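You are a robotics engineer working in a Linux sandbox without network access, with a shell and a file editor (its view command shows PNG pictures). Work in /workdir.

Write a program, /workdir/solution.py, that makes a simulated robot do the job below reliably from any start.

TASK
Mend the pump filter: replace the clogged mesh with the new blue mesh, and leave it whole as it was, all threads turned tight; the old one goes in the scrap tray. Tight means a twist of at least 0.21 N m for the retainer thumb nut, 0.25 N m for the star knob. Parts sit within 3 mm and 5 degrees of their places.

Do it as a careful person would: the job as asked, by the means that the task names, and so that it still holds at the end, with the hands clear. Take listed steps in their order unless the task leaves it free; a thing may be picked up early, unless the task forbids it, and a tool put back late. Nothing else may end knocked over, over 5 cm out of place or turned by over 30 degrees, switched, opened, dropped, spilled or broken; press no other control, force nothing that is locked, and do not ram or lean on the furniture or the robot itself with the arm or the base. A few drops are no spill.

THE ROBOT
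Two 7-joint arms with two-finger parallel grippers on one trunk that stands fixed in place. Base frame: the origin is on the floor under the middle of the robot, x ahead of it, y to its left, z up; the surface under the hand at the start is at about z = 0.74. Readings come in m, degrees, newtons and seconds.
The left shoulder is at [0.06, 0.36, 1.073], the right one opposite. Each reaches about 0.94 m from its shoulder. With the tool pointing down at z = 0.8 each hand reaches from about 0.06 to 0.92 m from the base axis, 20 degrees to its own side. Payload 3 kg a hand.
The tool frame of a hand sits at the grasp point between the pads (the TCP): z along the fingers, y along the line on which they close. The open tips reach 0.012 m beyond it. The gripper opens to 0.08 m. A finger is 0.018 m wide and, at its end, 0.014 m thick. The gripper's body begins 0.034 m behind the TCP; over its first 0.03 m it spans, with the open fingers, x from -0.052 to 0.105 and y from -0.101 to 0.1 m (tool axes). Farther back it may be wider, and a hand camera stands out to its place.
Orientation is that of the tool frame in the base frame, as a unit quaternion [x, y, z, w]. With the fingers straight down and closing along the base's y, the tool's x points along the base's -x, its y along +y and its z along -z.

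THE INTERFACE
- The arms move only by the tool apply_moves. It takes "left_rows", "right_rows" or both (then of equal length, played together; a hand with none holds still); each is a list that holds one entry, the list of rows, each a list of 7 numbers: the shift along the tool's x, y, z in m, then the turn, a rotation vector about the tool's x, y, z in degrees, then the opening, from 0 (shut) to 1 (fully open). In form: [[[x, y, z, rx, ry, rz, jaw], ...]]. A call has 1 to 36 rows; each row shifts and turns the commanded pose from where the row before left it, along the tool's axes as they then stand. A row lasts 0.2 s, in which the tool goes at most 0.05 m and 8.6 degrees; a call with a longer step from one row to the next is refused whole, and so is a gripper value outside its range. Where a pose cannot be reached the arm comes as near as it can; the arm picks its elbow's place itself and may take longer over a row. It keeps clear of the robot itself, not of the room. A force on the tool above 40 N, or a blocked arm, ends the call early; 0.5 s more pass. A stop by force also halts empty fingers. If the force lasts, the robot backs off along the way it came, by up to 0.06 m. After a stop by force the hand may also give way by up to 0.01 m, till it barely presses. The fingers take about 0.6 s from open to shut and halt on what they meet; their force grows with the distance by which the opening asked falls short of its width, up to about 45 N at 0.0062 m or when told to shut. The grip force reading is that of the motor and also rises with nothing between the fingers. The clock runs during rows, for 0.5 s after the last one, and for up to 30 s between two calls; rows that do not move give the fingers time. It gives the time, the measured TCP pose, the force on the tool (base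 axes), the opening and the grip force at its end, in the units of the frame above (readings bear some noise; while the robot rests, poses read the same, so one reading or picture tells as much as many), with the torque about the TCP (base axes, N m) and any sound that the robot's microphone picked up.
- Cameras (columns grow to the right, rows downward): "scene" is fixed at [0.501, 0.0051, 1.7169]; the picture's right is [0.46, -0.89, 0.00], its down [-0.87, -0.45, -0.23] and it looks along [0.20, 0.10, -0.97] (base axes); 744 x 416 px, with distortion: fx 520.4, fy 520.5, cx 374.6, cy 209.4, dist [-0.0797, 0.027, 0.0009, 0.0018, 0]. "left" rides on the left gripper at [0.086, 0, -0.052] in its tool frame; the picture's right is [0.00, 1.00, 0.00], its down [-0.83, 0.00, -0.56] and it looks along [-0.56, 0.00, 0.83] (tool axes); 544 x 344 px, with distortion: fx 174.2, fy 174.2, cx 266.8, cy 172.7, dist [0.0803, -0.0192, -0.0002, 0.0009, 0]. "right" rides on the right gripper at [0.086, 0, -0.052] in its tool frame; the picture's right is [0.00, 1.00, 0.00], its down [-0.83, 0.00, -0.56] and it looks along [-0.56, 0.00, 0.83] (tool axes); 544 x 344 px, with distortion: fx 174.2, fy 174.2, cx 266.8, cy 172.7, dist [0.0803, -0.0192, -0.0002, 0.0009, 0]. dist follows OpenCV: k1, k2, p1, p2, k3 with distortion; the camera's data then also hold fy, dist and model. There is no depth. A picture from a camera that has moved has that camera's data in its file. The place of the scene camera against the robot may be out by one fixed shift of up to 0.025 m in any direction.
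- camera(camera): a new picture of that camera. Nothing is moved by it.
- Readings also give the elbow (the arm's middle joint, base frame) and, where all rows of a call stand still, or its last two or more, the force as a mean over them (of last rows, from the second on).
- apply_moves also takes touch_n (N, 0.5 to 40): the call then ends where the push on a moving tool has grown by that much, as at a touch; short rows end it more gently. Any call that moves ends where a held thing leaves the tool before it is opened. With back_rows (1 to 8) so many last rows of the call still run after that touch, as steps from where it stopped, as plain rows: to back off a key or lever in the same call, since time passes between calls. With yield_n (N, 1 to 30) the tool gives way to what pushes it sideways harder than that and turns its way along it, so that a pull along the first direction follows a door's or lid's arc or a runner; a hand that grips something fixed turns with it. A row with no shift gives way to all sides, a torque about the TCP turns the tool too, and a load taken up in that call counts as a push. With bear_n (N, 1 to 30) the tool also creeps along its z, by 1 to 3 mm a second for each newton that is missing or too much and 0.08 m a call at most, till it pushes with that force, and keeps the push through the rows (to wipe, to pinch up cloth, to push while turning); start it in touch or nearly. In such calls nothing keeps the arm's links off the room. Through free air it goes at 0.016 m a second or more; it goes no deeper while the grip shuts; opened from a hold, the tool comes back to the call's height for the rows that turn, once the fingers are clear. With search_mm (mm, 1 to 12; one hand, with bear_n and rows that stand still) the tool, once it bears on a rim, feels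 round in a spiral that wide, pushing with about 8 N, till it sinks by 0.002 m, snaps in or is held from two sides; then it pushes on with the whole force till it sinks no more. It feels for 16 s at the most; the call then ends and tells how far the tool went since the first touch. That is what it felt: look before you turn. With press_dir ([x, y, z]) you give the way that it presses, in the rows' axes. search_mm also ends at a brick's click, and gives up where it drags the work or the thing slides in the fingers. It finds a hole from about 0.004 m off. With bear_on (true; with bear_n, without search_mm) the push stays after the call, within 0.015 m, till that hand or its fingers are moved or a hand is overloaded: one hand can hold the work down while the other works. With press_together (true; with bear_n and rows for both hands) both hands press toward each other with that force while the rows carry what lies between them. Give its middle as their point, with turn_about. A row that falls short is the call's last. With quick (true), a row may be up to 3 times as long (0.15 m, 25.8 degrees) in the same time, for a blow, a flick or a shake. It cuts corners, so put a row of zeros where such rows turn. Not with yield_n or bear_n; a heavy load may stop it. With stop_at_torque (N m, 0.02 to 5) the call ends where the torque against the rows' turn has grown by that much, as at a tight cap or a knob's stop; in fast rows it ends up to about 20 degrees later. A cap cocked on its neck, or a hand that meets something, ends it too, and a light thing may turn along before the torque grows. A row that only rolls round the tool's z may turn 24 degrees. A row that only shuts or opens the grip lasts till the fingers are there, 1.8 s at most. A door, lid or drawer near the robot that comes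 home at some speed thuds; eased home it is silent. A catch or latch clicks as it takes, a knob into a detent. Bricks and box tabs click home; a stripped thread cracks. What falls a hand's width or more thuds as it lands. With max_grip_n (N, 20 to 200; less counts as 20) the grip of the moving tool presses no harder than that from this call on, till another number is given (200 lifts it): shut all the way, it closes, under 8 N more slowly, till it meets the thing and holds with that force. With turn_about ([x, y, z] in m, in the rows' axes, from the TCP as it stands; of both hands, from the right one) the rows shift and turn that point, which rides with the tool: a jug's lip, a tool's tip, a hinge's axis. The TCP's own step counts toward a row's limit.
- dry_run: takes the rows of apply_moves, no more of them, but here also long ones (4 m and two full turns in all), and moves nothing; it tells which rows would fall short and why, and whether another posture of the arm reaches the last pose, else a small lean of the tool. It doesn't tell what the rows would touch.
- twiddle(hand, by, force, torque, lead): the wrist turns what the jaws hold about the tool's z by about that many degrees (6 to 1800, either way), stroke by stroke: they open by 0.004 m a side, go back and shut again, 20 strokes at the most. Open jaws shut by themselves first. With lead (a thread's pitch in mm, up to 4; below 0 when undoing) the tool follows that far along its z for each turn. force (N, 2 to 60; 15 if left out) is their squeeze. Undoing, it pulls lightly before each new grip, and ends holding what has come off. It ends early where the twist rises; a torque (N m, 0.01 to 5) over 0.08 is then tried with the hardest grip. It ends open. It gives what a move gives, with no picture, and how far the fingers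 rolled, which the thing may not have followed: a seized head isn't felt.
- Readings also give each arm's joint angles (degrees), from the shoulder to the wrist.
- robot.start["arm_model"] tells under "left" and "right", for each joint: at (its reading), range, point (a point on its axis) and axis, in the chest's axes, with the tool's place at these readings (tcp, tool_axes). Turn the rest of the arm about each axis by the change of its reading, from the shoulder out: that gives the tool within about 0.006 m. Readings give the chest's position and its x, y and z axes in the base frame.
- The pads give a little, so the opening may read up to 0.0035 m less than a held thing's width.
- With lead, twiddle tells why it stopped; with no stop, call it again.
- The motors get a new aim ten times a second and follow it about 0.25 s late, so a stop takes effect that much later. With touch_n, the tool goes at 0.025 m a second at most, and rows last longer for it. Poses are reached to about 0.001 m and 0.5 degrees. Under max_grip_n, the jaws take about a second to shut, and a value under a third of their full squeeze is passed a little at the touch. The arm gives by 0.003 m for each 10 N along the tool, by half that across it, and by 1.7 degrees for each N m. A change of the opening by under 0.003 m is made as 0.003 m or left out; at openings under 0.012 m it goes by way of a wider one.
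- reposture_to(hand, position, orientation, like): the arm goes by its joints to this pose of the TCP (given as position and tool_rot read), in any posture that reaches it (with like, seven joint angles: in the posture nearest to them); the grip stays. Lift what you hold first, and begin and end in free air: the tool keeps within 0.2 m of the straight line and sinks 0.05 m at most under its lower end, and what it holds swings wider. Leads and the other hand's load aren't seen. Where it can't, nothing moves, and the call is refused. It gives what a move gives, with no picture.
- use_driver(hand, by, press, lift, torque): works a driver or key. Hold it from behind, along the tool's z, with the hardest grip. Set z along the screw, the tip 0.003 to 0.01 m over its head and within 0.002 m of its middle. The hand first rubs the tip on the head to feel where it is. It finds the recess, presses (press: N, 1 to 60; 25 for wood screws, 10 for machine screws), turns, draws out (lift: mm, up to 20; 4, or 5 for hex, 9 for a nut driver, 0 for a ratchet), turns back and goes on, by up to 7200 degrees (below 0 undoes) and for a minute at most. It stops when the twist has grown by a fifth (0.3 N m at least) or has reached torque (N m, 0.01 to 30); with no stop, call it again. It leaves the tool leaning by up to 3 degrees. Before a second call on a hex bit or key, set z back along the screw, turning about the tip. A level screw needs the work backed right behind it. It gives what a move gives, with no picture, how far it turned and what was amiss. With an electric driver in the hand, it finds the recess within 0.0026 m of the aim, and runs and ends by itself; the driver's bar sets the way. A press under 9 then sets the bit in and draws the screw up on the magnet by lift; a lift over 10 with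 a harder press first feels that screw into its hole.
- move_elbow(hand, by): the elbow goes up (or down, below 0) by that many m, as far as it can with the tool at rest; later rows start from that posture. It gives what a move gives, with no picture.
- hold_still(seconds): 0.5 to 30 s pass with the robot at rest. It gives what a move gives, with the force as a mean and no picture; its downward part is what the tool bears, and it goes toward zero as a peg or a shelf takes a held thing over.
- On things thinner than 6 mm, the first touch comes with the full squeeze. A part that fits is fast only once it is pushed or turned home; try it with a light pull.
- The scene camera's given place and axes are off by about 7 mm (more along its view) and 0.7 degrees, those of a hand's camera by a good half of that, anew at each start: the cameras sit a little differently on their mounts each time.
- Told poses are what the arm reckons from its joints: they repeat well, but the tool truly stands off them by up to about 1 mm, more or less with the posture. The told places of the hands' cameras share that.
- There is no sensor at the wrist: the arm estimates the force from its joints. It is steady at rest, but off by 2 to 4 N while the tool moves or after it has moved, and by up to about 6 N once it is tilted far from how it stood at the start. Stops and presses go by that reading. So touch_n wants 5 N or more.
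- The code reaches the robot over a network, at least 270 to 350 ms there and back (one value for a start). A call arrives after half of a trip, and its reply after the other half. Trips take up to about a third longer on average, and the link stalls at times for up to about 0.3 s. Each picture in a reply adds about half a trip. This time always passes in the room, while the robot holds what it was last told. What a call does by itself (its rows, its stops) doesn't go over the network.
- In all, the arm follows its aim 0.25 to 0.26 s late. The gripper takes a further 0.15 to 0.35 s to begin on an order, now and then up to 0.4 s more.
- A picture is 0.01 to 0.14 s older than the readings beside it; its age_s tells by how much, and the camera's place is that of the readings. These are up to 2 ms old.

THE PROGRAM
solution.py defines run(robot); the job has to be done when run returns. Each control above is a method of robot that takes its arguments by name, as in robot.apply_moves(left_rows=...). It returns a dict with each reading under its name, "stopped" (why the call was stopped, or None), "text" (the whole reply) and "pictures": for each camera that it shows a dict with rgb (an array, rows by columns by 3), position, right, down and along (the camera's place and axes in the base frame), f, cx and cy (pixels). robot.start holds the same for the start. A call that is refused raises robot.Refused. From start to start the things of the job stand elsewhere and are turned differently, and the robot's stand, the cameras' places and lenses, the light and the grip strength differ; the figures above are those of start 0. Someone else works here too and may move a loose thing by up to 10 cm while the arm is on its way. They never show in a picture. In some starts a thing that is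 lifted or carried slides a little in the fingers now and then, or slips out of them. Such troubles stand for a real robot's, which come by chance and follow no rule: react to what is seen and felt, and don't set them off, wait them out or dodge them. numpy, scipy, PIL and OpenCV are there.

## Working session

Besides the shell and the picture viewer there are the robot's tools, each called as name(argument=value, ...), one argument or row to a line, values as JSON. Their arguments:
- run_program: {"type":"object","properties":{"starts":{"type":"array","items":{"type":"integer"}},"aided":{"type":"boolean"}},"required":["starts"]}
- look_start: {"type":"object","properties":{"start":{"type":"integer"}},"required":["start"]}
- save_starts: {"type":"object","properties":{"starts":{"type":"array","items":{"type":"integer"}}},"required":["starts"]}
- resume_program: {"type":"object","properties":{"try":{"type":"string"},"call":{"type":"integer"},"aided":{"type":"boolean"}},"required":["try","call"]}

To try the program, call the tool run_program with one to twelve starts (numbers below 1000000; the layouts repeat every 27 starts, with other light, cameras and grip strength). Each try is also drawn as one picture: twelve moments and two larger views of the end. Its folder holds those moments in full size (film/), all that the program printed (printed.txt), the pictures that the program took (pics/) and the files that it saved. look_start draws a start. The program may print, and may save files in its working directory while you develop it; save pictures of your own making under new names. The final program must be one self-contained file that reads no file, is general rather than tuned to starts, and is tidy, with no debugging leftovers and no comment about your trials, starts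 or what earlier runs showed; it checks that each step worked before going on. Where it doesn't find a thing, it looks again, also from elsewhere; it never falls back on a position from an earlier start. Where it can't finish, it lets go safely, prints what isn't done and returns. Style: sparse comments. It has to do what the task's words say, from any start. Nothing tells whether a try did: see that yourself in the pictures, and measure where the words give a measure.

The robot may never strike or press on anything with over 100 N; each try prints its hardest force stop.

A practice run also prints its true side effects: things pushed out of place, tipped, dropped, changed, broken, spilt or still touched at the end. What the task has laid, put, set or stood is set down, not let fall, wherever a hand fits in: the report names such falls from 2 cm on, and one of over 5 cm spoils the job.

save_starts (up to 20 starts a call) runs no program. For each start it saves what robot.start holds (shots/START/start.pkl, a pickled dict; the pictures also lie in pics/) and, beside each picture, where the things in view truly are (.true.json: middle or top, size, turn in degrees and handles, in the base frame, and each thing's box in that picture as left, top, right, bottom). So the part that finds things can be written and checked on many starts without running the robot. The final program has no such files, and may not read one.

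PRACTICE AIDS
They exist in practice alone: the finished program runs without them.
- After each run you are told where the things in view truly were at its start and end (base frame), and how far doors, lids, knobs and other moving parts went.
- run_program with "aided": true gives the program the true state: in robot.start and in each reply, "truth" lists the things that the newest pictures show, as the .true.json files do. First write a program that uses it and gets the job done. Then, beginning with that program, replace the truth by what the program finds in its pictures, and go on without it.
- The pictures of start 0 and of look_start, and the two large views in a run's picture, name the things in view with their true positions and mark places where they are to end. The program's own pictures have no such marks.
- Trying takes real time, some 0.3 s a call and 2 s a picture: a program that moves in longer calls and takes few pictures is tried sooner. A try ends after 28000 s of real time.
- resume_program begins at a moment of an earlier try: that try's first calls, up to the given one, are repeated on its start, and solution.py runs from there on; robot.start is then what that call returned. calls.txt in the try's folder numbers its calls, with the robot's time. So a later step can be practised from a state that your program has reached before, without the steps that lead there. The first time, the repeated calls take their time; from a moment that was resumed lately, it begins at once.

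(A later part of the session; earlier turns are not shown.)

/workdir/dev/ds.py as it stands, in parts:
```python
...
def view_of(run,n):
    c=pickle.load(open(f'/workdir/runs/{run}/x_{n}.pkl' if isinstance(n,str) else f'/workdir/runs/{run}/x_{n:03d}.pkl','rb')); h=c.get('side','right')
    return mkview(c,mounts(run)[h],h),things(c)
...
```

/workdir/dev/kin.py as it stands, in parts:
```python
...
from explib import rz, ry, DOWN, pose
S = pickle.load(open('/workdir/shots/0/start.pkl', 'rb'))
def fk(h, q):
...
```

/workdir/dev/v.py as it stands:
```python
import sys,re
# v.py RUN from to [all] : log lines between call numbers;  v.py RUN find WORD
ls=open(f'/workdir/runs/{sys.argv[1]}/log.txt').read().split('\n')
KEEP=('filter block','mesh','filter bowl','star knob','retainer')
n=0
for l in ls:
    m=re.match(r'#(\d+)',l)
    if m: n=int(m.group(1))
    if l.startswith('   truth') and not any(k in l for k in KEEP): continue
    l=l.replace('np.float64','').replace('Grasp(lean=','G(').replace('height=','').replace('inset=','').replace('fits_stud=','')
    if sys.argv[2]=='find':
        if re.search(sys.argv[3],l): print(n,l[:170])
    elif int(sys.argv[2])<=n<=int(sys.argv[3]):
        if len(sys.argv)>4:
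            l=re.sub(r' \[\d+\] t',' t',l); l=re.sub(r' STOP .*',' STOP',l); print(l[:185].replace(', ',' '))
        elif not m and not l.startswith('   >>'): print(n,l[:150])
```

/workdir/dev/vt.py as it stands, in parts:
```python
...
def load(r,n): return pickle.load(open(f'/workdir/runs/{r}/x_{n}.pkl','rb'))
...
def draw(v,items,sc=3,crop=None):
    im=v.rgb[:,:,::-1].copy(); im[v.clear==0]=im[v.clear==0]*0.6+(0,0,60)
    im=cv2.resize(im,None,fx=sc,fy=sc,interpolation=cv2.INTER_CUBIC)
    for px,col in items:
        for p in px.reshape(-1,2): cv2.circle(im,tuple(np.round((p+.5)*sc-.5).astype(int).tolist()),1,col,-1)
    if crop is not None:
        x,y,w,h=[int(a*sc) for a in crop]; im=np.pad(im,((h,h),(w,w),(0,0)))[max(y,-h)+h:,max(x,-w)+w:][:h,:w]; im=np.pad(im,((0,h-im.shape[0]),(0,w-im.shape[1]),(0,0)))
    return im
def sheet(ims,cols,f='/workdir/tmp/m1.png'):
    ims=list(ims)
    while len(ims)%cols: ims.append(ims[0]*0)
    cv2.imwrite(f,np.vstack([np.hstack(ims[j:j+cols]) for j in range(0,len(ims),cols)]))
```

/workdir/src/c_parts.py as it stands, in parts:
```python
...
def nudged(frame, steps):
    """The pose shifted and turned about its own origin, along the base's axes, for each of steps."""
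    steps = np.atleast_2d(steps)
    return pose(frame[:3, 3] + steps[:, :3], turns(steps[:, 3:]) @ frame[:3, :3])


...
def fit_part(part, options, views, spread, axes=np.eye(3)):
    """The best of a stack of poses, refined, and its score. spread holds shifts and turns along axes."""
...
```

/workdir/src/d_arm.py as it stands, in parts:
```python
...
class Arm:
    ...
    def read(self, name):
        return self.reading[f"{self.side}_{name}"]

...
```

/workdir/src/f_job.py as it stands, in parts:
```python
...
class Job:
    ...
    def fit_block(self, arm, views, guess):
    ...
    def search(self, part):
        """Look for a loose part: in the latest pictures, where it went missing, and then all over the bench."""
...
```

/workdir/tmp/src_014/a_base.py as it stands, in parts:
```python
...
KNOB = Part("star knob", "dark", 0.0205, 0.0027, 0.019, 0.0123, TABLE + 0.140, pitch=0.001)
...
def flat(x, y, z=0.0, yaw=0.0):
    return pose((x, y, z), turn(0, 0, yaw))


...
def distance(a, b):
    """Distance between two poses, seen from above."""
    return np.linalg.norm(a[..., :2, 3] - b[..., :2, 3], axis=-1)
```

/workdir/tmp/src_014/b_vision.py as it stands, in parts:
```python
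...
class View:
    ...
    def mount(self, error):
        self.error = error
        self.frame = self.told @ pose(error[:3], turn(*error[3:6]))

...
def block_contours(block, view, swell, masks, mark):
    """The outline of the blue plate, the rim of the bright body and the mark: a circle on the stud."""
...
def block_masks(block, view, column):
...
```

run_program(
  starts=[30,36,38,39,41,42,44,47,49,50,52,53],
  aided=true,
)

```text
start 30: the program ran to its end; ended at 839 s after 305 calls; force stops 0; side effects: none; picture: runs/015_start30/film.png
truly, at the start (base frame, m): pump filter block middle [0.705, -0.208, 0.817], turned -112.0 degrees; blue mesh middle [0.711, -0.357, 0.777], turned -134.0 degrees; filter bowl middle [0.705, -0.208, 0.83], turned -112.0 degrees; star knob middle [0.705, -0.208, 0.889], turned -112.0 degrees; scrap top [0.819, 0.092, 0.744], turned -66.0 degrees; scrap tray middle [0.819, 0.092, 0.752], turned -66.0 degrees; white work shorts middle [0.744, 0.421, 0.773], its own corners (two of the hem, then the upper outer ends) [[0.698, 0.431, 0.741], [0.707, 0.302, 0.741], [0.811, 0.303, 0.746], [0.837, 0.451, 0.742]], the middle of its top edge [0.764, 0.345, 0.741], 18% lying open; folded work shorts middle [0.745, 0.213, 0.642], turned -91.0 degrees
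truly, at the end (base frame, m): pump filter block middle [0.705, -0.208, 0.817], turned -110.0 degrees; blue mesh middle [0.706, -0.209, 0.816], turned -121.0 degrees; filter bowl middle [0.706, -0.208, 0.83], turned -79.0 degrees; star knob middle [0.705, -0.208, 0.889], turned -49.0 degrees; clogged mesh middle [0.823, 0.097, 0.773], turned -93.0 degrees; scrap top [0.819, 0.092, 0.744], turned -66.0 degrees; white work shorts middle [0.744, 0.421, 0.773], its own corners (two of the hem, then the upper outer ends) [[0.698, 0.431, 0.741], [0.707, 0.302, 0.741], [0.811, 0.303, 0.746], [0.837, 0.451, 0.742]], the middle of its top edge [0.764, 0.345, 0.741], 18% lying open
truly, parts that move: battery pack A latch turns from 0 (shut) to 60 (open) degrees: 0 at the start, 0 to 0 on the way, 0 at the end
The filter is mended.

start 36: the program ran to its end; ended at 828 s after 322 calls; force stops 0; side effects: none; picture: runs/015_start36/film.png
truly, at the start (base frame, m): pump filter block middle [0.768, -0.093, 0.817], turned -109.0 degrees; blue mesh middle [0.69, -0.299, 0.777], turned -179.0 degrees; filter bowl middle [0.768, -0.093, 0.83], turned -109.0 degrees; star knob middle [0.768, -0.093, 0.889], turned -109.0 degrees; scrap top [0.775, 0.147, 0.744], turned -127.0 degrees; scrap tray middle [0.775, 0.147, 0.752], turned -127.0 degrees; white work shorts middle [0.694, 0.471, 0.773], its own corners (two of the hem, then the upper outer ends) [[0.648, 0.481, 0.741], [0.657, 0.352, 0.741], [0.762, 0.352, 0.746], [0.787, 0.501, 0.742]], the middle of its top edge [0.714, 0.395, 0.741], 18% lying open; parts board middle [0.69, -0.413, 0.75], turned -89.0 degrees
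truly, at the end (base frame, m): pump filter block middle [0.773, -0.096, 0.817], turned -106.0 degrees; blue mesh middle [0.773, -0.097, 0.816], turned -46.0 degrees; filter bowl middle [0.774, -0.096, 0.83], turned -114.0 degrees; star knob middle [0.773, -0.096, 0.889], turned -171.0 degrees; clogged mesh middle [0.777, 0.147, 0.773], turned -92.0 degrees; scrap top [0.775, 0.147, 0.744], turned -127.0 degrees; white work shorts middle [0.694, 0.471, 0.773], its own corners (two of the hem, then the upper outer ends) [[0.648, 0.481, 0.741], [0.657, 0.352, 0.741], [0.762, 0.352, 0.746], [0.787, 0.501, 0.742]], the middle of its top edge [0.714, 0.395, 0.741], 18% lying open; parts board middle [0.69, -0.413, 0.75], turned -89.0 degrees
truly, parts that move: battery pack A latch turns from 0 (shut) to 60 (open) degrees: 0 at the start, 0 to 0 on the way, 0 at the end
The filter is mended.

start 38: the program ran to its end; ended at 1052 s after 432 calls; force stops 0; side effects: none; picture: runs/015_start38/film.png
truly, at the start (base frame, m): pump filter block middle [0.784, -0.129, 0.817], turned -126.0 degrees; blue mesh middle [0.725, -0.363, 0.777], turned 44.0 degrees; filter bowl middle [0.784, -0.129, 0.83], turned -126.0 degrees; star knob middle [0.784, -0.129, 0.889], turned -126.0 degrees; scrap top [0.8, 0.208, 0.744], turned -114.0 degrees
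truly, at the end (base frame, m): pump filter block middle [0.783, -0.133, 0.817], turned -118.0 degrees; blue mesh middle [0.725, -0.363, 0.777], turned 44.0 degrees; mesh retainer middle [0.835, -0.37, 0.753], turned -122.0 degrees; filter bowl middle [0.84, -0.462, 0.797], turned -146.0 degrees; retainer thumb nut middle [0.748, 0.006, 0.747], turned 120.0 degrees; star knob middle [0.845, -0.318, 0.757], turned -55.0 degrees; clogged mesh middle [0.783, 0.174, 0.773], turned -99.0 degrees; scrap top [0.8, 0.208, 0.744], turned -114.0 degrees
blue mesh: the blue mesh was not found
blue mesh: the blue mesh was not found
blue mesh: the blue mesh was not found
blue mesh: the blue mesh was not found
blue mesh: the blue mesh was not found
blue mesh: the blue mesh was not found
Stopped: the blue mesh could not be brought to the stud. Not done: blue mesh to the stud, retainer to the stud, thumb nut to the stud, bowl to the stud, star knob to the stud, clogged mesh to the tray

start 39: the program ran to its end; ended at 838 s after 305 calls; force stops 0; side effects: none; picture: runs/015_start39/film.png
truly, at the start (base frame, m): pump filter block middle [0.791, -0.092, 0.817], turned -91.0 degrees; blue mesh middle [0.807, -0.336, 0.777], turned -11.0 degrees; filter bowl middle [0.791, -0.092, 0.83], turned -91.0 degrees; star knob middle [0.791, -0.092, 0.889], turned -91.0 degrees; scrap top [0.845, 0.129, 0.744], turned -120.0 degrees; white work shorts middle [0.744, 0.421, 0.773], its own corners (two of the hem, then the upper outer ends) [[0.698, 0.431, 0.741], [0.707, 0.302, 0.741], [0.812, 0.302, 0.746], [0.837, 0.451, 0.742]], the middle of its top edge [0.764, 0.345, 0.741], 18% lying open; parts board middle [0.755, -0.435, 0.75], turned -95.0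 degrees
truly, at the end (base frame, m): pump filter block middle [0.791, -0.091, 0.817], turned -90.0 degrees; blue mesh middle [0.791, -0.091, 0.816], turned 7.0 degrees; filter bowl middle [0.792, -0.091, 0.83], turned -77.0 degrees; star knob middle [0.791, -0.091, 0.889], turned -115.0 degrees; clogged mesh middle [0.824, 0.109, 0.773], turned -76.0 degrees; scrap top [0.845, 0.129, 0.744], turned -120.0 degrees; white work shorts middle [0.744, 0.421, 0.773], its own corners (two of the hem, then the upper outer ends) [[0.698, 0.431, 0.741], [0.707, 0.302, 0.741], [0.812, 0.302, 0.746], [0.837, 0.451, 0.742]], the middle of its top edge [0.764, 0.345, 0.741], 18% lying open
The filter is mended.

start 41: the program ran to its end; ended at 804 s after 304 calls; force stops 0; side effects: none; picture: runs/015_start41/film.png
truly, at the start (base frame, m): pump filter block middle [0.729, -0.063, 0.817], turned -66.0 degrees; blue mesh middle [0.692, -0.372, 0.777], turned -167.0 degrees; filter bowl middle [0.729, -0.063, 0.83], turned -66.0 degrees; star knob middle [0.729, -0.063, 0.889], turned -66.0 degrees; scrap top [0.786, 0.178, 0.744], turned -84.0 degrees; scrap tray middle [0.786, 0.178, 0.752], turned -84.0 degrees; white work shorts middle [0.694, 0.471, 0.773], its own corners (two of the hem, then the upper outer ends) [[0.648, 0.481, 0.741], [0.657, 0.352, 0.741], [0.762, 0.352, 0.746], [0.787, 0.501, 0.742]], the middle of its top edge [0.714, 0.395, 0.741], 18% lying open; parts board middle [0.695, -0.427, 0.75], turned -93.0 degrees; folded work shorts middle [0.701, 0.269, 0.658], turned -89.0 degrees
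truly, at the end (base frame, m): pump filter block middle [0.729, -0.069, 0.817], turned -66.0 degrees; blue mesh middle [0.729, -0.068, 0.816], turned -142.0 degrees; filter bowl middle [0.729, -0.068, 0.83], turned -66.0 degrees; star knob middle [0.729, -0.069, 0.889], turned -69.0 degrees; clogged mesh middle [0.778, 0.174, 0.773], turned -52.0 degrees; scrap top [0.786, 0.178, 0.744], turned -84.0 degrees; white work shorts middle [0.694, 0.471, 0.773], its own corners (two of the hem, then the upper outer ends) [[0.648, 0.481, 0.741], [0.657, 0.352, 0.741], [0.762, 0.352, 0.746], [0.787, 0.501, 0.742]], the middle of its top edge [0.714, 0.395, 0.741], 18% lying open; parts board middle [0.695, -0.427, 0.75], turned -93.0 degrees
truly, parts that move: battery pack A latch turns from 0 (shut) to 60 (open) degrees: 0 at the start, 0 to 0 on the way, 0 at the end
The filter is mended.

start 42: the program ran to its end; ended at 802 s after 305 calls; force stops 0; side effects: none; picture: runs/015_start42/film.png
truly, at the start (base frame, m): pump filter block middle [0.734, -0.173, 0.817], turned -103.0 degrees; blue mesh middle [0.639, -0.335, 0.777], turned -20.0 degrees; filter bowl middle [0.734, -0.173, 0.83], turned -103.0 degrees; star knob middle [0.734, -0.173, 0.889], turned -103.0 degrees; scrap top [0.66, 0.202, 0.744], turned -72.0 degrees; scrap tray middle [0.66, 0.202, 0.752], turned -72.0 degrees; parts board middle [0.691, -0.43, 0.75], turned -88.0 degrees
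truly, at the end (base frame, m): pump filter block middle [0.734, -0.173, 0.817], turned -102.0 degrees; blue mesh middle [0.734, -0.174, 0.816], turned -119.0 degrees; filter bowl middle [0.734, -0.173, 0.83], turned -103.0 degrees; star knob middle [0.734, -0.173, 0.889], turned 121.0 degrees; clogged mesh middle [0.659, 0.2, 0.773], turned -75.0 degrees; scrap top [0.66, 0.202, 0.744], turned -72.0 degrees; white work shorts middle [0.694, 0.471, 0.773], its own corners (two of the hem, then the upper outer ends) [[0.648, 0.481, 0.741], [0.657, 0.352, 0.741], [0.761, 0.353, 0.746], [0.787, 0.501, 0.742]], the middle of its top edge [0.714, 0.395, 0.741], 18% lying open; parts board middle [0.691, -0.43, 0.75], turned -88.0 degrees
truly, parts that move: battery pack A latch turns from 0 (shut) to 60 (open) degrees: 0 at the start, 0 to 0 on the way, 0 at the end
The filter is mended.

start 44: the program ran to its end; ended at 853 s after 309 calls; force stops 0; side effects: none; picture: runs/015_start44/film.png
truly, at the start (base frame, m): pump filter block middle [0.69, -0.078, 0.817], turned -54.0 degrees; blue mesh middle [0.663, -0.235, 0.777], turned -29.0 degrees; filter bowl middle [0.69, -0.078, 0.83], turned -54.0 degrees; star knob middle [0.69, -0.078, 0.889], turned -54.0 degrees; scrap top [0.647, 0.219, 0.744], turned -101.0 degrees; scrap tray middle [0.647, 0.219, 0.752], turned -101.0 degrees; parts board middle [0.708, -0.363, 0.75], turned -96.0 degrees
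truly, at the end (base frame, m): pump filter block middle [0.689, -0.078, 0.817], turned -55.0 degrees; blue mesh middle [0.689, -0.078, 0.816], turned -143.0 degrees; filter bowl middle [0.689, -0.077, 0.83], turned -56.0 degrees; star knob middle [0.689, -0.078, 0.889], turned -69.0 degrees; clogged mesh middle [0.644, 0.216, 0.773], turned -33.0 degrees; scrap top [0.647, 0.219, 0.744], turned -101.0 degrees; white work shorts middle [0.694, 0.521, 0.773], its own corners (two of the hem, then the upper outer ends) [[0.648, 0.531, 0.741], [0.657, 0.402, 0.741], [0.762, 0.402, 0.746], [0.787, 0.551, 0.742]], the middle of its top edge [0.714, 0.445, 0.741], 18% lying open; parts board middle [0.708, -0.363, 0.75], turned -96.0 degrees; scrap tray middle [0.647, 0.219, 0.752], turned -101.0 degrees
truly, parts that move: battery pack A latch turns from 0 (shut) to 60 (open) degrees: 0 at the start, 0 to 0 on the way, 0 at the end
The filter is mended.

start 47: the program ran to its end; ended at 848 s after 307 calls; force stops 0; side effects: none; picture: runs/015_start47/film.png
truly, at the start (base frame, m): pump filter block middle [0.699, 0.014, 0.817], turned -127.0 degrees; blue mesh middle [0.676, -0.247, 0.777], turned -1.0 degrees; filter bowl middle [0.699, 0.014, 0.83], turned -127.0 degrees; star knob middle [0.699, 0.014, 0.889], turned -127.0 degrees; scrap top [0.733, 0.242, 0.744], turned -105.0 degrees; parts board middle [0.711, -0.36, 0.75], turned -97.0 degrees; white work shorts middle [0.694, 0.521, 0.773], its own corners (two of the hem, then the upper outer ends) [[0.648, 0.531, 0.741], [0.657, 0.402, 0.741], [0.762, 0.402, 0.746], [0.787, 0.551, 0.742]], the middle of its top edge [0.714, 0.445, 0.741], 18% lying open; scrap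 tray middle [0.733, 0.242, 0.752], turned -105.0 degrees
truly, at the end (base frame, m): pump filter block middle [0.695, 0.014, 0.817], turned -126.0 degrees; blue mesh middle [0.695, 0.015, 0.816], turned -105.0 degrees; filter bowl middle [0.694, 0.015, 0.83], turned -142.0 degrees; star knob middle [0.695, 0.014, 0.889], turned 133.0 degrees; clogged mesh middle [0.73, 0.23, 0.773], turned -117.0 degrees; scrap top [0.733, 0.242, 0.744], turned -105.0 degrees; white work shorts middle [0.694, 0.521, 0.773], its own corners (two of the hem, then the upper outer ends) [[0.648, 0.531, 0.741], [0.657, 0.402, 0.741], [0.762, 0.402, 0.746], [0.787, 0.551, 0.742]], the middle of its top edge [0.714, 0.445, 0.741], 18% lying open; parts board middle [0.711, -0.36, 0.75], turned -97.0 degrees
The filter is mended.

start 49: the program ran to its end; ended at 823 s after 315 calls; force stops 0; side effects: none; picture: runs/015_start49/film.png
truly, at the start (base frame, m): pump filter block middle [0.762, -0.125, 0.817], turned -85.0 degrees; blue mesh middle [0.674, -0.489, 0.777], turned 120.0 degrees; filter bowl middle [0.762, -0.125, 0.83], turned -85.0 degrees; star knob middle [0.762, -0.125, 0.889], turned -85.0 degrees; scrap top [0.76, 0.161, 0.744], turned -78.0 degrees; scrap tray middle [0.76, 0.161, 0.752], turned -78.0 degrees
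truly, at the end (base frame, m): pump filter block middle [0.762, -0.124, 0.817], turned -84.0 degrees; blue mesh middle [0.762, -0.125, 0.816], turned -87.0 degrees; filter bowl middle [0.762, -0.124, 0.83], turned -70.0 degrees; star knob middle [0.762, -0.124, 0.889], turned -102.0 degrees; clogged mesh middle [0.763, 0.163, 0.773], turned -68.0 degrees; scrap top [0.76, 0.161, 0.744], turned -78.0 degrees; white work shorts middle [0.744, 0.421, 0.773], its own corners (two of the hem, then the upper outer ends) [[0.698, 0.431, 0.741], [0.707, 0.302, 0.741], [0.812, 0.302, 0.746], [0.837, 0.451, 0.742]], the middle of its top edge [0.764, 0.345, 0.741], 18% lying open
The filter is mended.

start 50: the program ran to its end; ended at 814 s after 309 calls; force stops 0; side effects: none; picture: runs/015_start50/film.png
truly, at the start (base frame, m): pump filter block middle [0.752, -0.089, 0.817], turned -105.0 degrees; blue mesh middle [0.703, -0.294, 0.777], turned 110.0 degrees; filter bowl middle [0.752, -0.089, 0.83], turned -105.0 degrees; star knob middle [0.752, -0.089, 0.889], turned -105.0 degrees; scrap top [0.689, 0.177, 0.744], turned -83.0 degrees; scrap tray middle [0.689, 0.177, 0.752], turned -83.0 degrees; white work shorts middle [0.694, 0.471, 0.773], its own corners (two of the hem, then the upper outer ends) [[0.648, 0.481, 0.741], [0.657, 0.352, 0.741], [0.762, 0.352, 0.746], [0.787, 0.501, 0.742]], the middle of its top edge [0.714, 0.395, 0.741], 18% lying open; parts board middle [0.722, -0.347, 0.75], turned -95.0 degrees
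truly, at the end (base frame, m): pump filter block middle [0.75, -0.087, 0.817], turned -105.0 degrees; blue mesh middle [0.75, -0.087, 0.816], turned 126.0 degrees; filter bowl middle [0.751, -0.088, 0.83], turned -135.0 degrees; star knob middle [0.75, -0.087, 0.889], turned -129.0 degrees; clogged mesh middle [0.688, 0.176, 0.773], turned -86.0 degrees; scrap top [0.689, 0.177, 0.744], turned -83.0 degrees; white work shorts middle [0.694, 0.471, 0.773], its own corners (two of the hem, then the upper outer ends) [[0.648, 0.481, 0.741], [0.657, 0.352, 0.741], [0.762, 0.352, 0.746], [0.787, 0.501, 0.742]], the middle of its top edge [0.714, 0.395, 0.741], 18% lying open
The filter is mended.

start 52: the program ran to its end; ended at 811 s after 303 calls; force stops 0; side effects: none; picture: runs/015_start52/film.png
truly, at the start (base frame, m): pump filter block middle [0.7, -0.195, 0.817], turned -77.0 degrees; blue mesh middle [0.737, -0.395, 0.777], turned 57.0 degrees; filter bowl middle [0.7, -0.195, 0.83], turned -77.0 degrees; star knob middle [0.7, -0.195, 0.889], turned -77.0 degrees; scrap top [0.691, 0.121, 0.744], turned -103.0 degrees; scrap tray middle [0.691, 0.121, 0.752], turned -103.0 degrees; parts board middle [0.694, -0.472, 0.75], turned -91.0 degrees
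truly, at the end (base frame, m): pump filter block middle [0.7, -0.195, 0.817], turned -76.0 degrees; blue mesh middle [0.7, -0.196, 0.816], turned 78.0 degrees; filter bowl middle [0.7, -0.196, 0.83], turned -45.0 degrees; star knob middle [0.7, -0.195, 0.889], turned -101.0 degrees; clogged mesh middle [0.693, 0.124, 0.773], turned -54.0 degrees; scrap top [0.691, 0.121, 0.744], turned -103.0 degrees; white work shorts middle [0.694, 0.421, 0.773], its own corners (two of the hem, then the upper outer ends) [[0.648, 0.431, 0.741], [0.657, 0.302, 0.741], [0.762, 0.302, 0.746], [0.787, 0.451, 0.742]], the middle of its top edge [0.714, 0.345, 0.741], 18% lying open; parts board middle [0.694, -0.472, 0.75], turned -91.0 degrees
The filter is mended.

start 53: the program ran to its end; ended at 884 s after 336 calls; force stops 0; side effects: none; picture: runs/015_start53/film.png
truly, at the start (base frame, m): pump filter block middle [0.708, -0.144, 0.817], turned -43.0 degrees; blue mesh middle [0.697, -0.296, 0.754], turned -4.0 degrees; filter bowl middle [0.708, -0.144, 0.83], turned -43.0 degrees; star knob middle [0.708, -0.144, 0.889], turned -43.0 degrees; scrap top [0.694, 0.111, 0.744], turned -82.0 degrees; scrap tray middle [0.694, 0.111, 0.752], turned -82.0 degrees; parts board middle [0.713, -0.457, 0.75], turned -94.0 degrees
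truly, at the end (base frame, m): pump filter block middle [0.707, -0.146, 0.817], turned -43.0 degrees; blue mesh middle [0.707, -0.146, 0.816], turned 64.0 degrees; filter bowl middle [0.707, -0.147, 0.83], turned -44.0 degrees; star knob middle [0.707, -0.146, 0.889], turned -37.0 degrees; clogged mesh middle [0.692, 0.112, 0.773], turned -26.0 degrees; scrap top [0.694, 0.111, 0.744], turned -82.0 degrees; white work shorts middle [0.694, 0.421, 0.773], its own corners (two of the hem, then the upper outer ends) [[0.648, 0.431, 0.741], [0.657, 0.302, 0.741], [0.762, 0.302, 0.746], [0.787, 0.451, 0.742]], the middle of its top edge [0.714, 0.345, 0.741], 18% lying open; parts board middle [0.713, -0.457, 0.75], turned -94.0 degrees
truly, parts that move: battery pack A latch turns from 0 (shut) to 60 (open) degrees: 0 at the start, 0 to 0 on the way, 0 at the end; cordless driver trigger slides from 0 (shut) to 8 (open) mm: -0 at the start, -0 to -0 on the way, -0 at the end
The filter is mended.
```

```bash
cd /workdir; python3 dev/v.py 015_start38 0 215 | grep -v truth | cut -c1-190 | head -70
```

```text
0 fixture block [ 0.772 -0.132] 57 0.39
0 fixture board [ 0.82  -0.404] 84 0.58
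0 fixture tray [0.796 0.196] 72 0.57
9 mount right [-0.467   1.5157  4.26  ] [0.1751 0.906  0.4841]
9 block [ 0.7843 -0.131 ] 53.5 score 0.75 moved 12.4
11 fixture board [ 0.828 -0.408] 81 0.65
11 search blue mesh [([0.724, -0.364, 0.777], 1, (0.8)), ([0.665, -0.383, 0.754], 0, (0.4)), ([0.721, -0.365, 0.765], 0, (0.4)), ([0.675, -0.395, 0.754],
13 examine blue mesh [ 0.7235 -0.3661  0.777 ] [0. 0. 1.] scores [0.84 0.84 0.47 0.19]
15 examine blue mesh [ 0.7236 -0.3658  0.7771] [0. 0. 1.] scores [0.71 0.71 0.25 0.21]
19 block [ 0.7837 -0.1314] 53.4 score 0.90 moved 0.7
19 on stud star knob 2.5 mm over seat [ 0.2667 -0.7813] score 0.66
19 @ bring star knob bench [ 0.7837 -0.1314  0.892 ] [0. 0. 1.]
19 @ plan right G(0, 0.0065, 0, True, endwise=False, tips_to=None) [ 0.7837 -0.1314  0.8985] [ 0.8421 -0.3191  0.764 ] bench
41 draw up 0.014 True rose 0.0 [1.9, -0.2, 0.4]
47 draw up 0.014 True rose -0.5 [0.1, -0.1, 0.7]
53 draw up 0.014 True rose -0.1 [2.2, 0.4, -1.1]
59 draw up 0.014 True rose -0.2 [2.9, 0.0, -0.4]
65 draw up 0.014 False rose 15.1 [0.0, 0.6, -2.8]
66 draw up 0.0061666666666658765 False rose 6.3 [0.3, 1.1, -2.5]
68 in hand star knob [ 0.8432 -0.3185  0.7881]
69 put down star knob height -0.6
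72 examine star knob [ 0.8464 -0.3219  0.7576] [0. 0. 1.] scores [0.88 0.88 0.56 0.5 ]
72 @ bring star knob bench [ 0.8464 -0.3219  0.7576] [0. 0. 1.]
76 block [ 0.7834 -0.1356] 59.1 score 0.89 moved 4.1
76 on stud bowl 2.3 mm over seat [ 1.3067 -0.2606] score 0.66
76 @ bring bowl bench [ 0.7834 -0.1356  0.8305] [0. 0. 1.]
76 @ plan right G(0, 0.032, 0, True, endwise=False, tips_to=None) [ 0.7834 -0.1356  0.8625] [ 0.8373 -0.4642  0.8295] bench
80 draw up 0.13327992002196154 False rose 133.1 [-0.6, 0.1, -3.2]
82 in hand bowl [ 0.8383 -0.464   0.8263]
83 put down bowl height 0.2
86 examine bowl [ 0.8414 -0.4633  0.7977] [0. 0. 1.] scores [0.76 0.77 0.63 0.38]
86 @ bring bowl bench [ 0.8414 -0.4633  0.7977] [0. 0. 1.]
90 block [ 0.7833 -0.136 ] 58.8 score 0.85 moved 0.5
90 on stud thumb nut 3.8 mm over seat [1.3548 0.3533] score 0.68
90 @ bring thumb nut bench [ 0.7833 -0.136   0.8658] [0. 0. 1.]
90 @ plan right G(0, 0.008, 0, True, endwise=False, tips_to=None) [ 0.7833 -0.136   0.8738] [0.7477 0.0057 0.755 ] bench
112 draw up 0.014 True rose -0.2 [-6.8, -1.3, 0.8]
118 draw up 0.014 True rose 0.7 [-6.9, -2.0, -0.6]
124 draw up 0.014 True rose -0.2 [-7.2, -1.0, -0.6]
130 draw up 0.014 True rose -0.3 [-8.5, -3.2, 0.3]
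136 draw up 0.014 False rose 14.0 [0.8, -1.4, 0.1]
137 draw up 0.029458333333333808 False rose 29.8 [-0.2, -0.1, -1.9]
139 in hand thumb nut [0.7459 0.0068 0.7779]
140 put down thumb nut height 0.3
143 examine thumb nut [0.7469 0.0059 0.747 ] [0. 0. 1.] scores [0.92 0.93 0.89 0.64]
143 @ bring thumb nut bench [0.7469 0.0059 0.747 ] [0. 0. 1.]
147 block [ 0.7827 -0.1358] 61.1 score 0.92 moved 0.6
147 on stud retainer 2.6 mm over seat [1.1921 0.1986] score 0.66
147 @ bring retainer bench [ 0.7827 -0.1358  0.8526] [0. 0. 1.]
147 @ plan right G(0, 0.0108, 0, True, endwise=False, tips_to=None) [ 0.7827 -0.1358  0.8634] [ 0.8336 -0.3724  0.7638] bench
151 draw up 0.059753894916947714 False rose 60.3 [0.6, -0.3, 0.2]
153 in hand retainer [ 0.8346 -0.372   0.7836]
155 put down retainer height 2.1
158 examine retainer [ 0.8372 -0.3717  0.7531] [0. 0. 1.] scores [0.89 0.89 0.61 0.57]
158 @ bring retainer bench [ 0.8372 -0.3717  0.7531] [0. 0. 1.]
160 fixture tray [0.804 0.196] 63 0.50
164 block [ 0.7829 -0.1355] 61.3 score 0.94 moved 0.4
164 on stud clogged mesh 1.3 mm over seat [ 0.3685 -0.1866] score 0.72
164 @ bring clogged mesh tray [ 0.7829 -0.1355  0.816 ] [0. 0. 1.]
164 @ plan right G(42, 0.018, 0.003, True, endwise=False, tips_to=None) [ 0.781  -0.1361  0.8362] [0.7799 0.1726 0.7932] tray
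168 draw up 0.12716268328818037 False rose 127.2 [-1.5, 0.7, -0.5]
170 in hand clogged mesh [0.7825 0.174  0.8021]
171 put down clogged mesh height -1.0
174 fixture tray [0.8 0.2] 66 0.74
176 examine clogged mesh [0.7814 0.1725 0.773 ] [0. 0. 1.] scores [0.91 0.9  0.87 0.53]
178 examine clogged mesh [0.7826 0.1752 0.7731] [0. 0. 1.] scores [0.74 0.75 0.57 0.48]
178 @ bring clogged mesh tray [0.7826 0.1752 0.7731] [0. 0. 1.]
180 examine blue mesh [ 0.7264 -0.3626  0.7772] [0. 0. 1.] scores [0.76 0.75 0.41 0.28]
182 examine blue mesh [ 0.7271 -0.3654  0.777 ] [0. 0. 1.] scores [0.64 0.65 0.24 0.18]
184 examine blue mesh [ 0.7261 -0.3656  0.7775] [0. 0. 1.] scores [0.58 0.59 0.16 0.14]
```

```bash
cd /workdir; for r in runs/015_*; do echo $r $(grep -m2 -E "^(mount|block)" $r/log.txt | tr '\n' ' ') $(grep -E "^on stud" $r/log.txt | sed 's/.* \(-\?[0-9.]*\) mm over.*/\1/' | tr '\n' ' '); done | cut -c6-220; cat > dev/t23.py <<'E'
from ds import *
run=sys.argv[1]; ns=[int(a) for a in sys.argv[2:]]
vs=[view_of(run,n)[0] for n in ns]; T=view_of(run,ns[0])[1]
m=re.search(r'^block \[(.*?)\] (\S+)',open(f'/workdir/runs/{run}/log.txt').read(),re.M)
b=flat(*map(float,m[1].split()),0,float(m[2]))
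ims=[]
for v in vs:
    px,nm,w=block_contours(b,v,(0,0,.003,0),block_masks(b,v,.0262),(KNOB.bore,KNOB.seat+KNOB.length/2))
    c=px.mean(0); ims.append(draw(v,[(px[w>0],(0,0,255))],3,(c[0]-130,c[1]-85,260,190)))
sheet(ims,2)
E
cd dev; python3 t23.py 015_start38 3 5 7 9
```

```text
015_start30 mount right [-0.4031 0.9889 4.6838] [-0.1501 0.0267 0.0033] block [ 0.7058 -0.21 ] 68.4 score 0.93 moved 8.3 -0.0 -0.3 -0.5 0.0 0.4 -0.5 -0.7 -0.9 -0.2 -0.2
015_start36 mount right [1.471 1.6181 3.0203] [ 0.5061 -0.3034 -0.0161] block [ 0.7692 -0.0918] 70.6 score 0.85 moved 1.2 -0.2 -0.3 0.9 0.4 -0.9 -0.6 1.0 0.4 0.5 -0.9
015_start38 mount right [-0.467 1.5157 4.26 ] [0.1751 0.906 0.4841] block [ 0.7843 -0.131 ] 53.5 score 0.75 moved 12.4 2.5 2.3 3.8 2.6 1.3 -1.6 -2.7 -0.1 -1.0 -2.2
015_start39 mount right [-0.7741 -0.6611 -0.6521] [-0.3962 0.1775 0.0088] block [ 0.7928 -0.0939] -90.6 score 0.88 moved 9.1 -0.2 -0.3 0.8 0.2 -0.3 0.5 0.2 0.3 0.1 -0.1
015_start41 mount right [-4.7242 -0.2306 4.5922] [ 0.3804 -0.0171 0.2051] block [ 0.7286 -0.0616] -66.0 score 0.96 moved 4.8 -0.2 -0.2 -0.6 0.0 0.2 -0.0 0.6 0.4 -0.6 -0.2
015_start42 mount right [-3.4796 -5.4622 12.0698] [-0.7711 0.3308 0.4544] mount right [1.9961 3.3244 6.6586] [ 0.4637 -0.132 -0.2833] -0.5 -0.7 -0.1 0.1 0.7 -0.5 0.1 0.1 -0.4 -0.5
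015_start44 mount right [-4.0848 1.6196 -0.4708] [-0.1606 -0.1579 -0.0994] block [ 0.6901 -0.0769] -54.6 score 0.94 moved 2.3 -0.1 0.1 0.6 -0.5 -0.1 -0.0 0.1 -0.7 0.4 -0.3
015_start47 mount right [-2.7475 -3.5081 8.4427] [-0.0007 0.1987 0.1471] block [0.6988 0.0152] 53.2 score 0.94 moved 7.1 -0.7 -0.2 0.0 0.6 0.2 -0.3 0.0 -0.8 -0.2 -0.1
015_start49 mount right [ 0.2774 1.777 -3.3387] [-0.2404 -0.1171 -0.0137] block [ 0.763 -0.1239] -84.9 score 0.92 moved 7.0 -0.6 -0.1 -0.2 0.1 -0.4 -0.8 -0.0 0.4 -0.4 -0.7
015_start50 mount right [-4.0977 4.8756 1.5249] [-0.2579 0.1422 0.1568] block [ 0.7528 -0.089 ] 74.5 score 0.92 moved 9.3 -0.5 -0.7 -0.0 -0.0 -1.3 0.1 1.0 -0.8 0.1 -0.6
015_start52 mount right [1.1736 0.5514 1.4004] [0.1381 0.0992 0.0033] block [ 0.6998 -0.1962] -76.9 score 0.93 moved 3.8 -0.2 -0.3 -1.2 -0.2 -0.3 -0.4 0.2 -0.3 -0.6 -0.5
015_start53 mount right [ 2.5576 1.607 -0.6147] [-0.1292 0.1142 0.0516] block [ 0.7073 -0.1455] -43.1 score 0.90 moved 4.2 -0.6 -0.0 -0.2 0.3 0.0 -0.9 0.0 -0.8 -0.3 -0.1
```

View /workdir/tmp/m1.png

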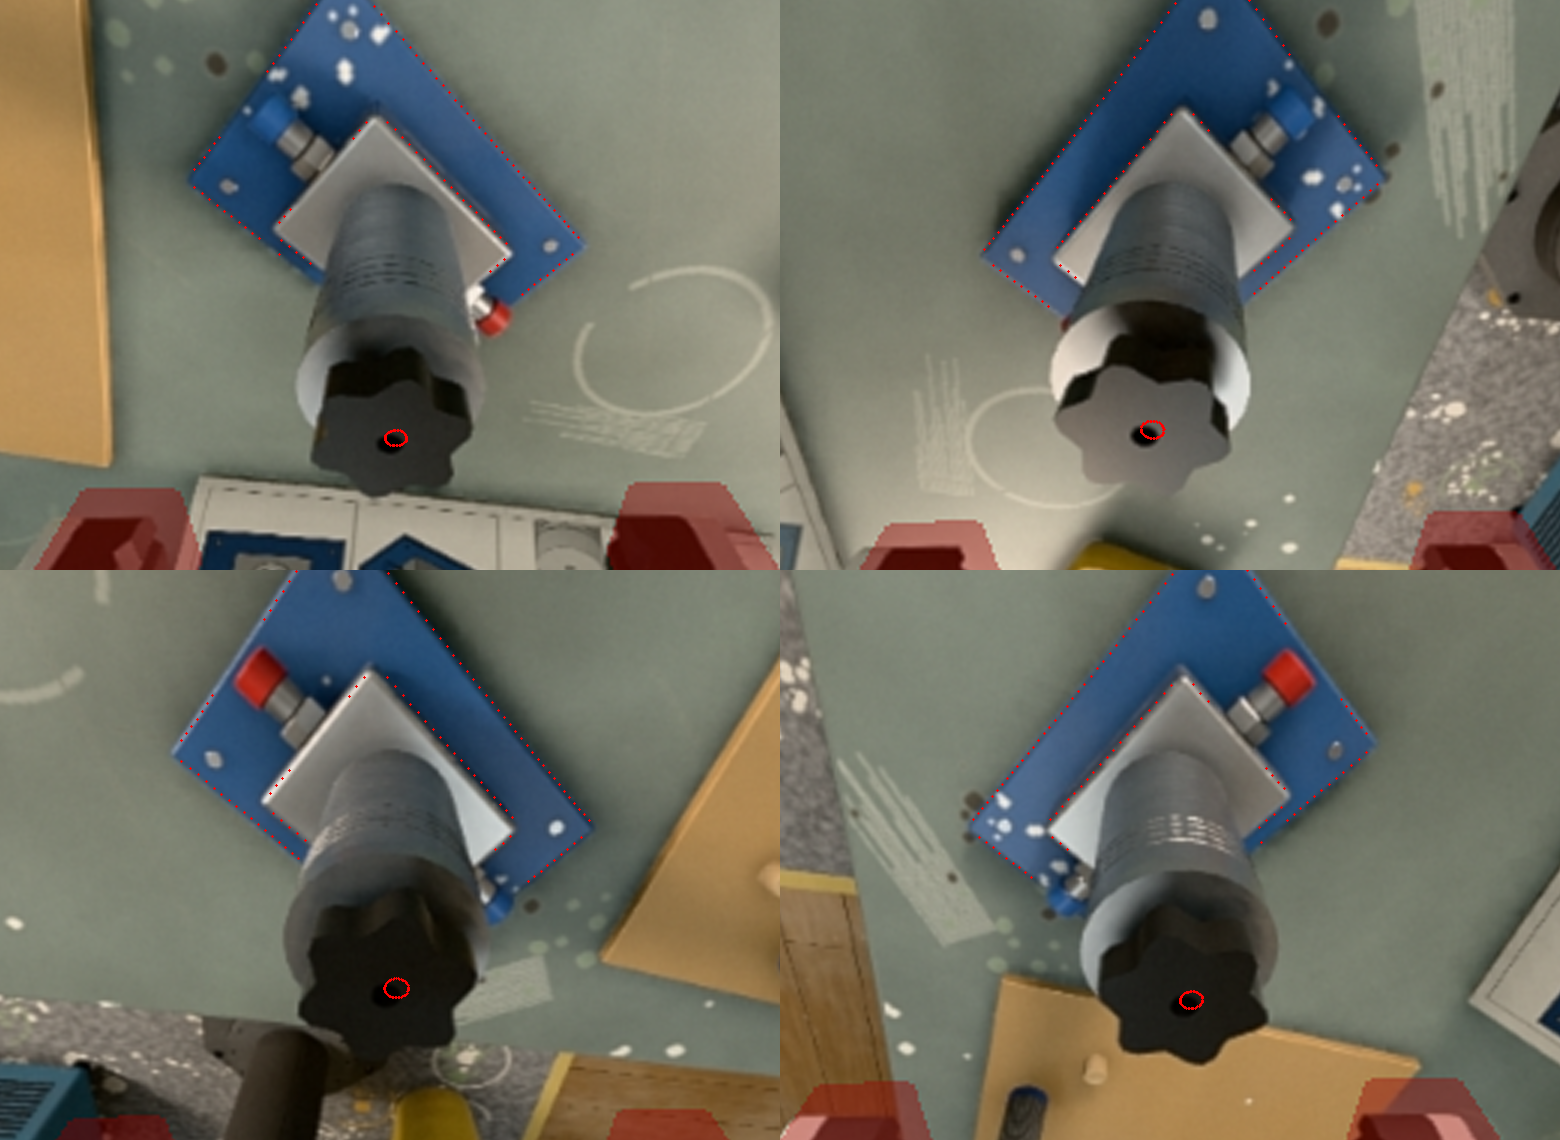

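```bash
cd /workdir/dev; cat > t24.py <<'E'
# calibration robustness
from ds import *
import glob
class Rb: pass
rng=np.random.default_rng(0)
runs=[os.path.basename(r) for r in sorted(glob.glob('/workdir/runs/01[035]_*'))]
runs=runs[int(sys.argv[1])::2]
bad=0;N=0
for run in runs:
    log=open(f'/workdir/runs/{run}/log.txt').read()
    ns=[int(x) for x in re.findall(r'^#(\d+) picture',log[:log.index('\nmount')],re.M)][-4:]
    m=re.search(r'^fixture block \[(.*?)\] (\S+)',log,re.M); g=flat(*map(float,m[1].split()),0,float(m[2]))
    rb=Rb(); rb.start=pickle.load(open('/workdir/shots/0/start.pkl','rb')); job=Job(rb); arm=job.arms[0]
    vs=[view_of(run,n)[0] for n in ns]; R=[]
    for k in range(4):
        a=rng.uniform(0,6.3); G=g if k==0 else nudged(g,[.007*np.cos(a),.007*np.sin(a),0,0,0,rng.uniform(-4,4)])[0]
        for v in vs: v.mount(np.zeros(6))
        t0=time.time(); b,s=job.fit_block(arm,vs,G); dt=time.time()-t0
        f,ks=fit_part(KNOB,np.array([flat(*b[:2,3],KNOB.seat)]),vs,(.001,.001,.002,0,0,0))
        R.append((s,b,vs[0].error.copy(),ks,(f[2,3]-KNOB.seat)*1000))
    best=max(R,key=lambda r:r[0]); nb=sum(r[0]<best[0]-.04 for r in R); bad+=nb; N+=4
    print(run[1:],' '.join('%.2f'%r[0] for r in R),'| knob',' '.join('%.2f/%.1f'%r[3:5] for r in R),'| spread %.1f'%max(distance(r[1],best[1])*1000 for r in R),'BAD'*nb) if nb or len(sys.argv)>2 else 0
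print(bad,N,'%.1fs'%dt)
E
(python3 t24.py 0 > ../tmp/a.txt & python3 t24.py 1 > ../tmp/b.txt; wait); cat ../tmp/a.txt ../tmp/b.txt
```

```text
10_start13 0.93 0.51 0.94 0.93 | knob 0.81/-0.2 0.38/-0.0 0.81/-0.2 0.82/-0.2 | spread 7.9 BAD
10_start2 0.90 0.50 0.48 0.91 | knob 0.88/-0.4 0.38/-0.5 0.38/-0.6 0.88/-0.4 | spread 10.2 BADBAD
13_start12 0.58 0.91 0.91 0.53 | knob 0.43/-0.0 0.85/-0.3 0.86/-0.3 0.38/1.0 | spread 13.5 BADBAD
13_start18 0.92 0.92 0.47 0.88 | knob 0.81/-0.3 0.81/-0.4 0.44/0.1 0.76/2.2 | spread 8.9 BAD
13_start24 0.89 0.89 0.89 0.50 | knob 0.84/-0.4 0.85/-0.4 0.85/-0.4 0.38/-0.1 | spread 10.3 BAD
13_start3 0.92 0.92 0.92 0.65 | knob 0.89/-0.2 0.89/-0.2 0.89/-0.2 0.32/0.4 | spread 0.1 BAD
13_start7 0.93 0.93 0.93 0.51 | knob 0.89/-0.2 0.90/-0.2 0.90/-0.2 0.40/0.0 | spread 7.1 BAD
15_start38 0.75 0.84 0.84 0.80 | knob 0.53/1.6 0.81/-0.2 0.82/-0.2 0.52/-2.0 | spread 0.4 BAD
15_start49 0.92 0.92 0.34 0.92 | knob 0.87/-0.3 0.87/-0.3 0.29/1.1 0.87/-0.3 | spread 13.2 BAD
11 72 0.6s
10_start1 0.93 0.49 0.93 0.93 | knob 0.88/-0.2 0.35/-0.2 0.88/-0.3 0.88/-0.2 | spread 11.5 BAD
10_start16 0.84 0.71 0.86 0.84 | knob 0.77/-0.3 0.54/-1.1 0.77/-0.4 0.78/-0.4 | spread 0.1 BAD
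10_start19 0.92 0.91 0.92 0.56 | knob 0.88/-0.3 0.89/-0.3 0.88/-0.2 0.38/-1.1 | spread 10.9 BAD
10_start21 0.91 0.86 0.92 0.91 | knob 0.85/-0.2 0.77/-3.2 0.86/-0.2 0.85/-0.2 | spread 0.3 BAD
13_start10 0.95 0.95 0.96 0.82 | knob 0.88/-0.4 0.88/-0.4 0.88/-0.4 0.57/-0.9 | spread 1.8 BAD
13_start26 0.85 0.87 0.87 0.51 | knob 0.89/-0.2 0.89/-0.2 0.89/-0.2 0.37/-0.3 | spread 9.9 BAD
15_start42 0.34 0.91 0.48 0.91 | knob 0.30/-0.4 0.88/-0.3 0.35/0.8 0.88/-0.3 | spread 11.8 BADBAD
15_start47 0.94 0.94 0.53 0.94 | knob 0.87/-0.4 0.87/-0.4 0.38/-1.4 0.87/-0.4 | spread 9.2 BAD
15_start50 0.92 0.93 0.29 0.93 | knob 0.86/-0.4 0.86/-0.4 0.24/-0.7 0.86/-0.4 | spread 14.2 BAD
10 72 0.5s
```

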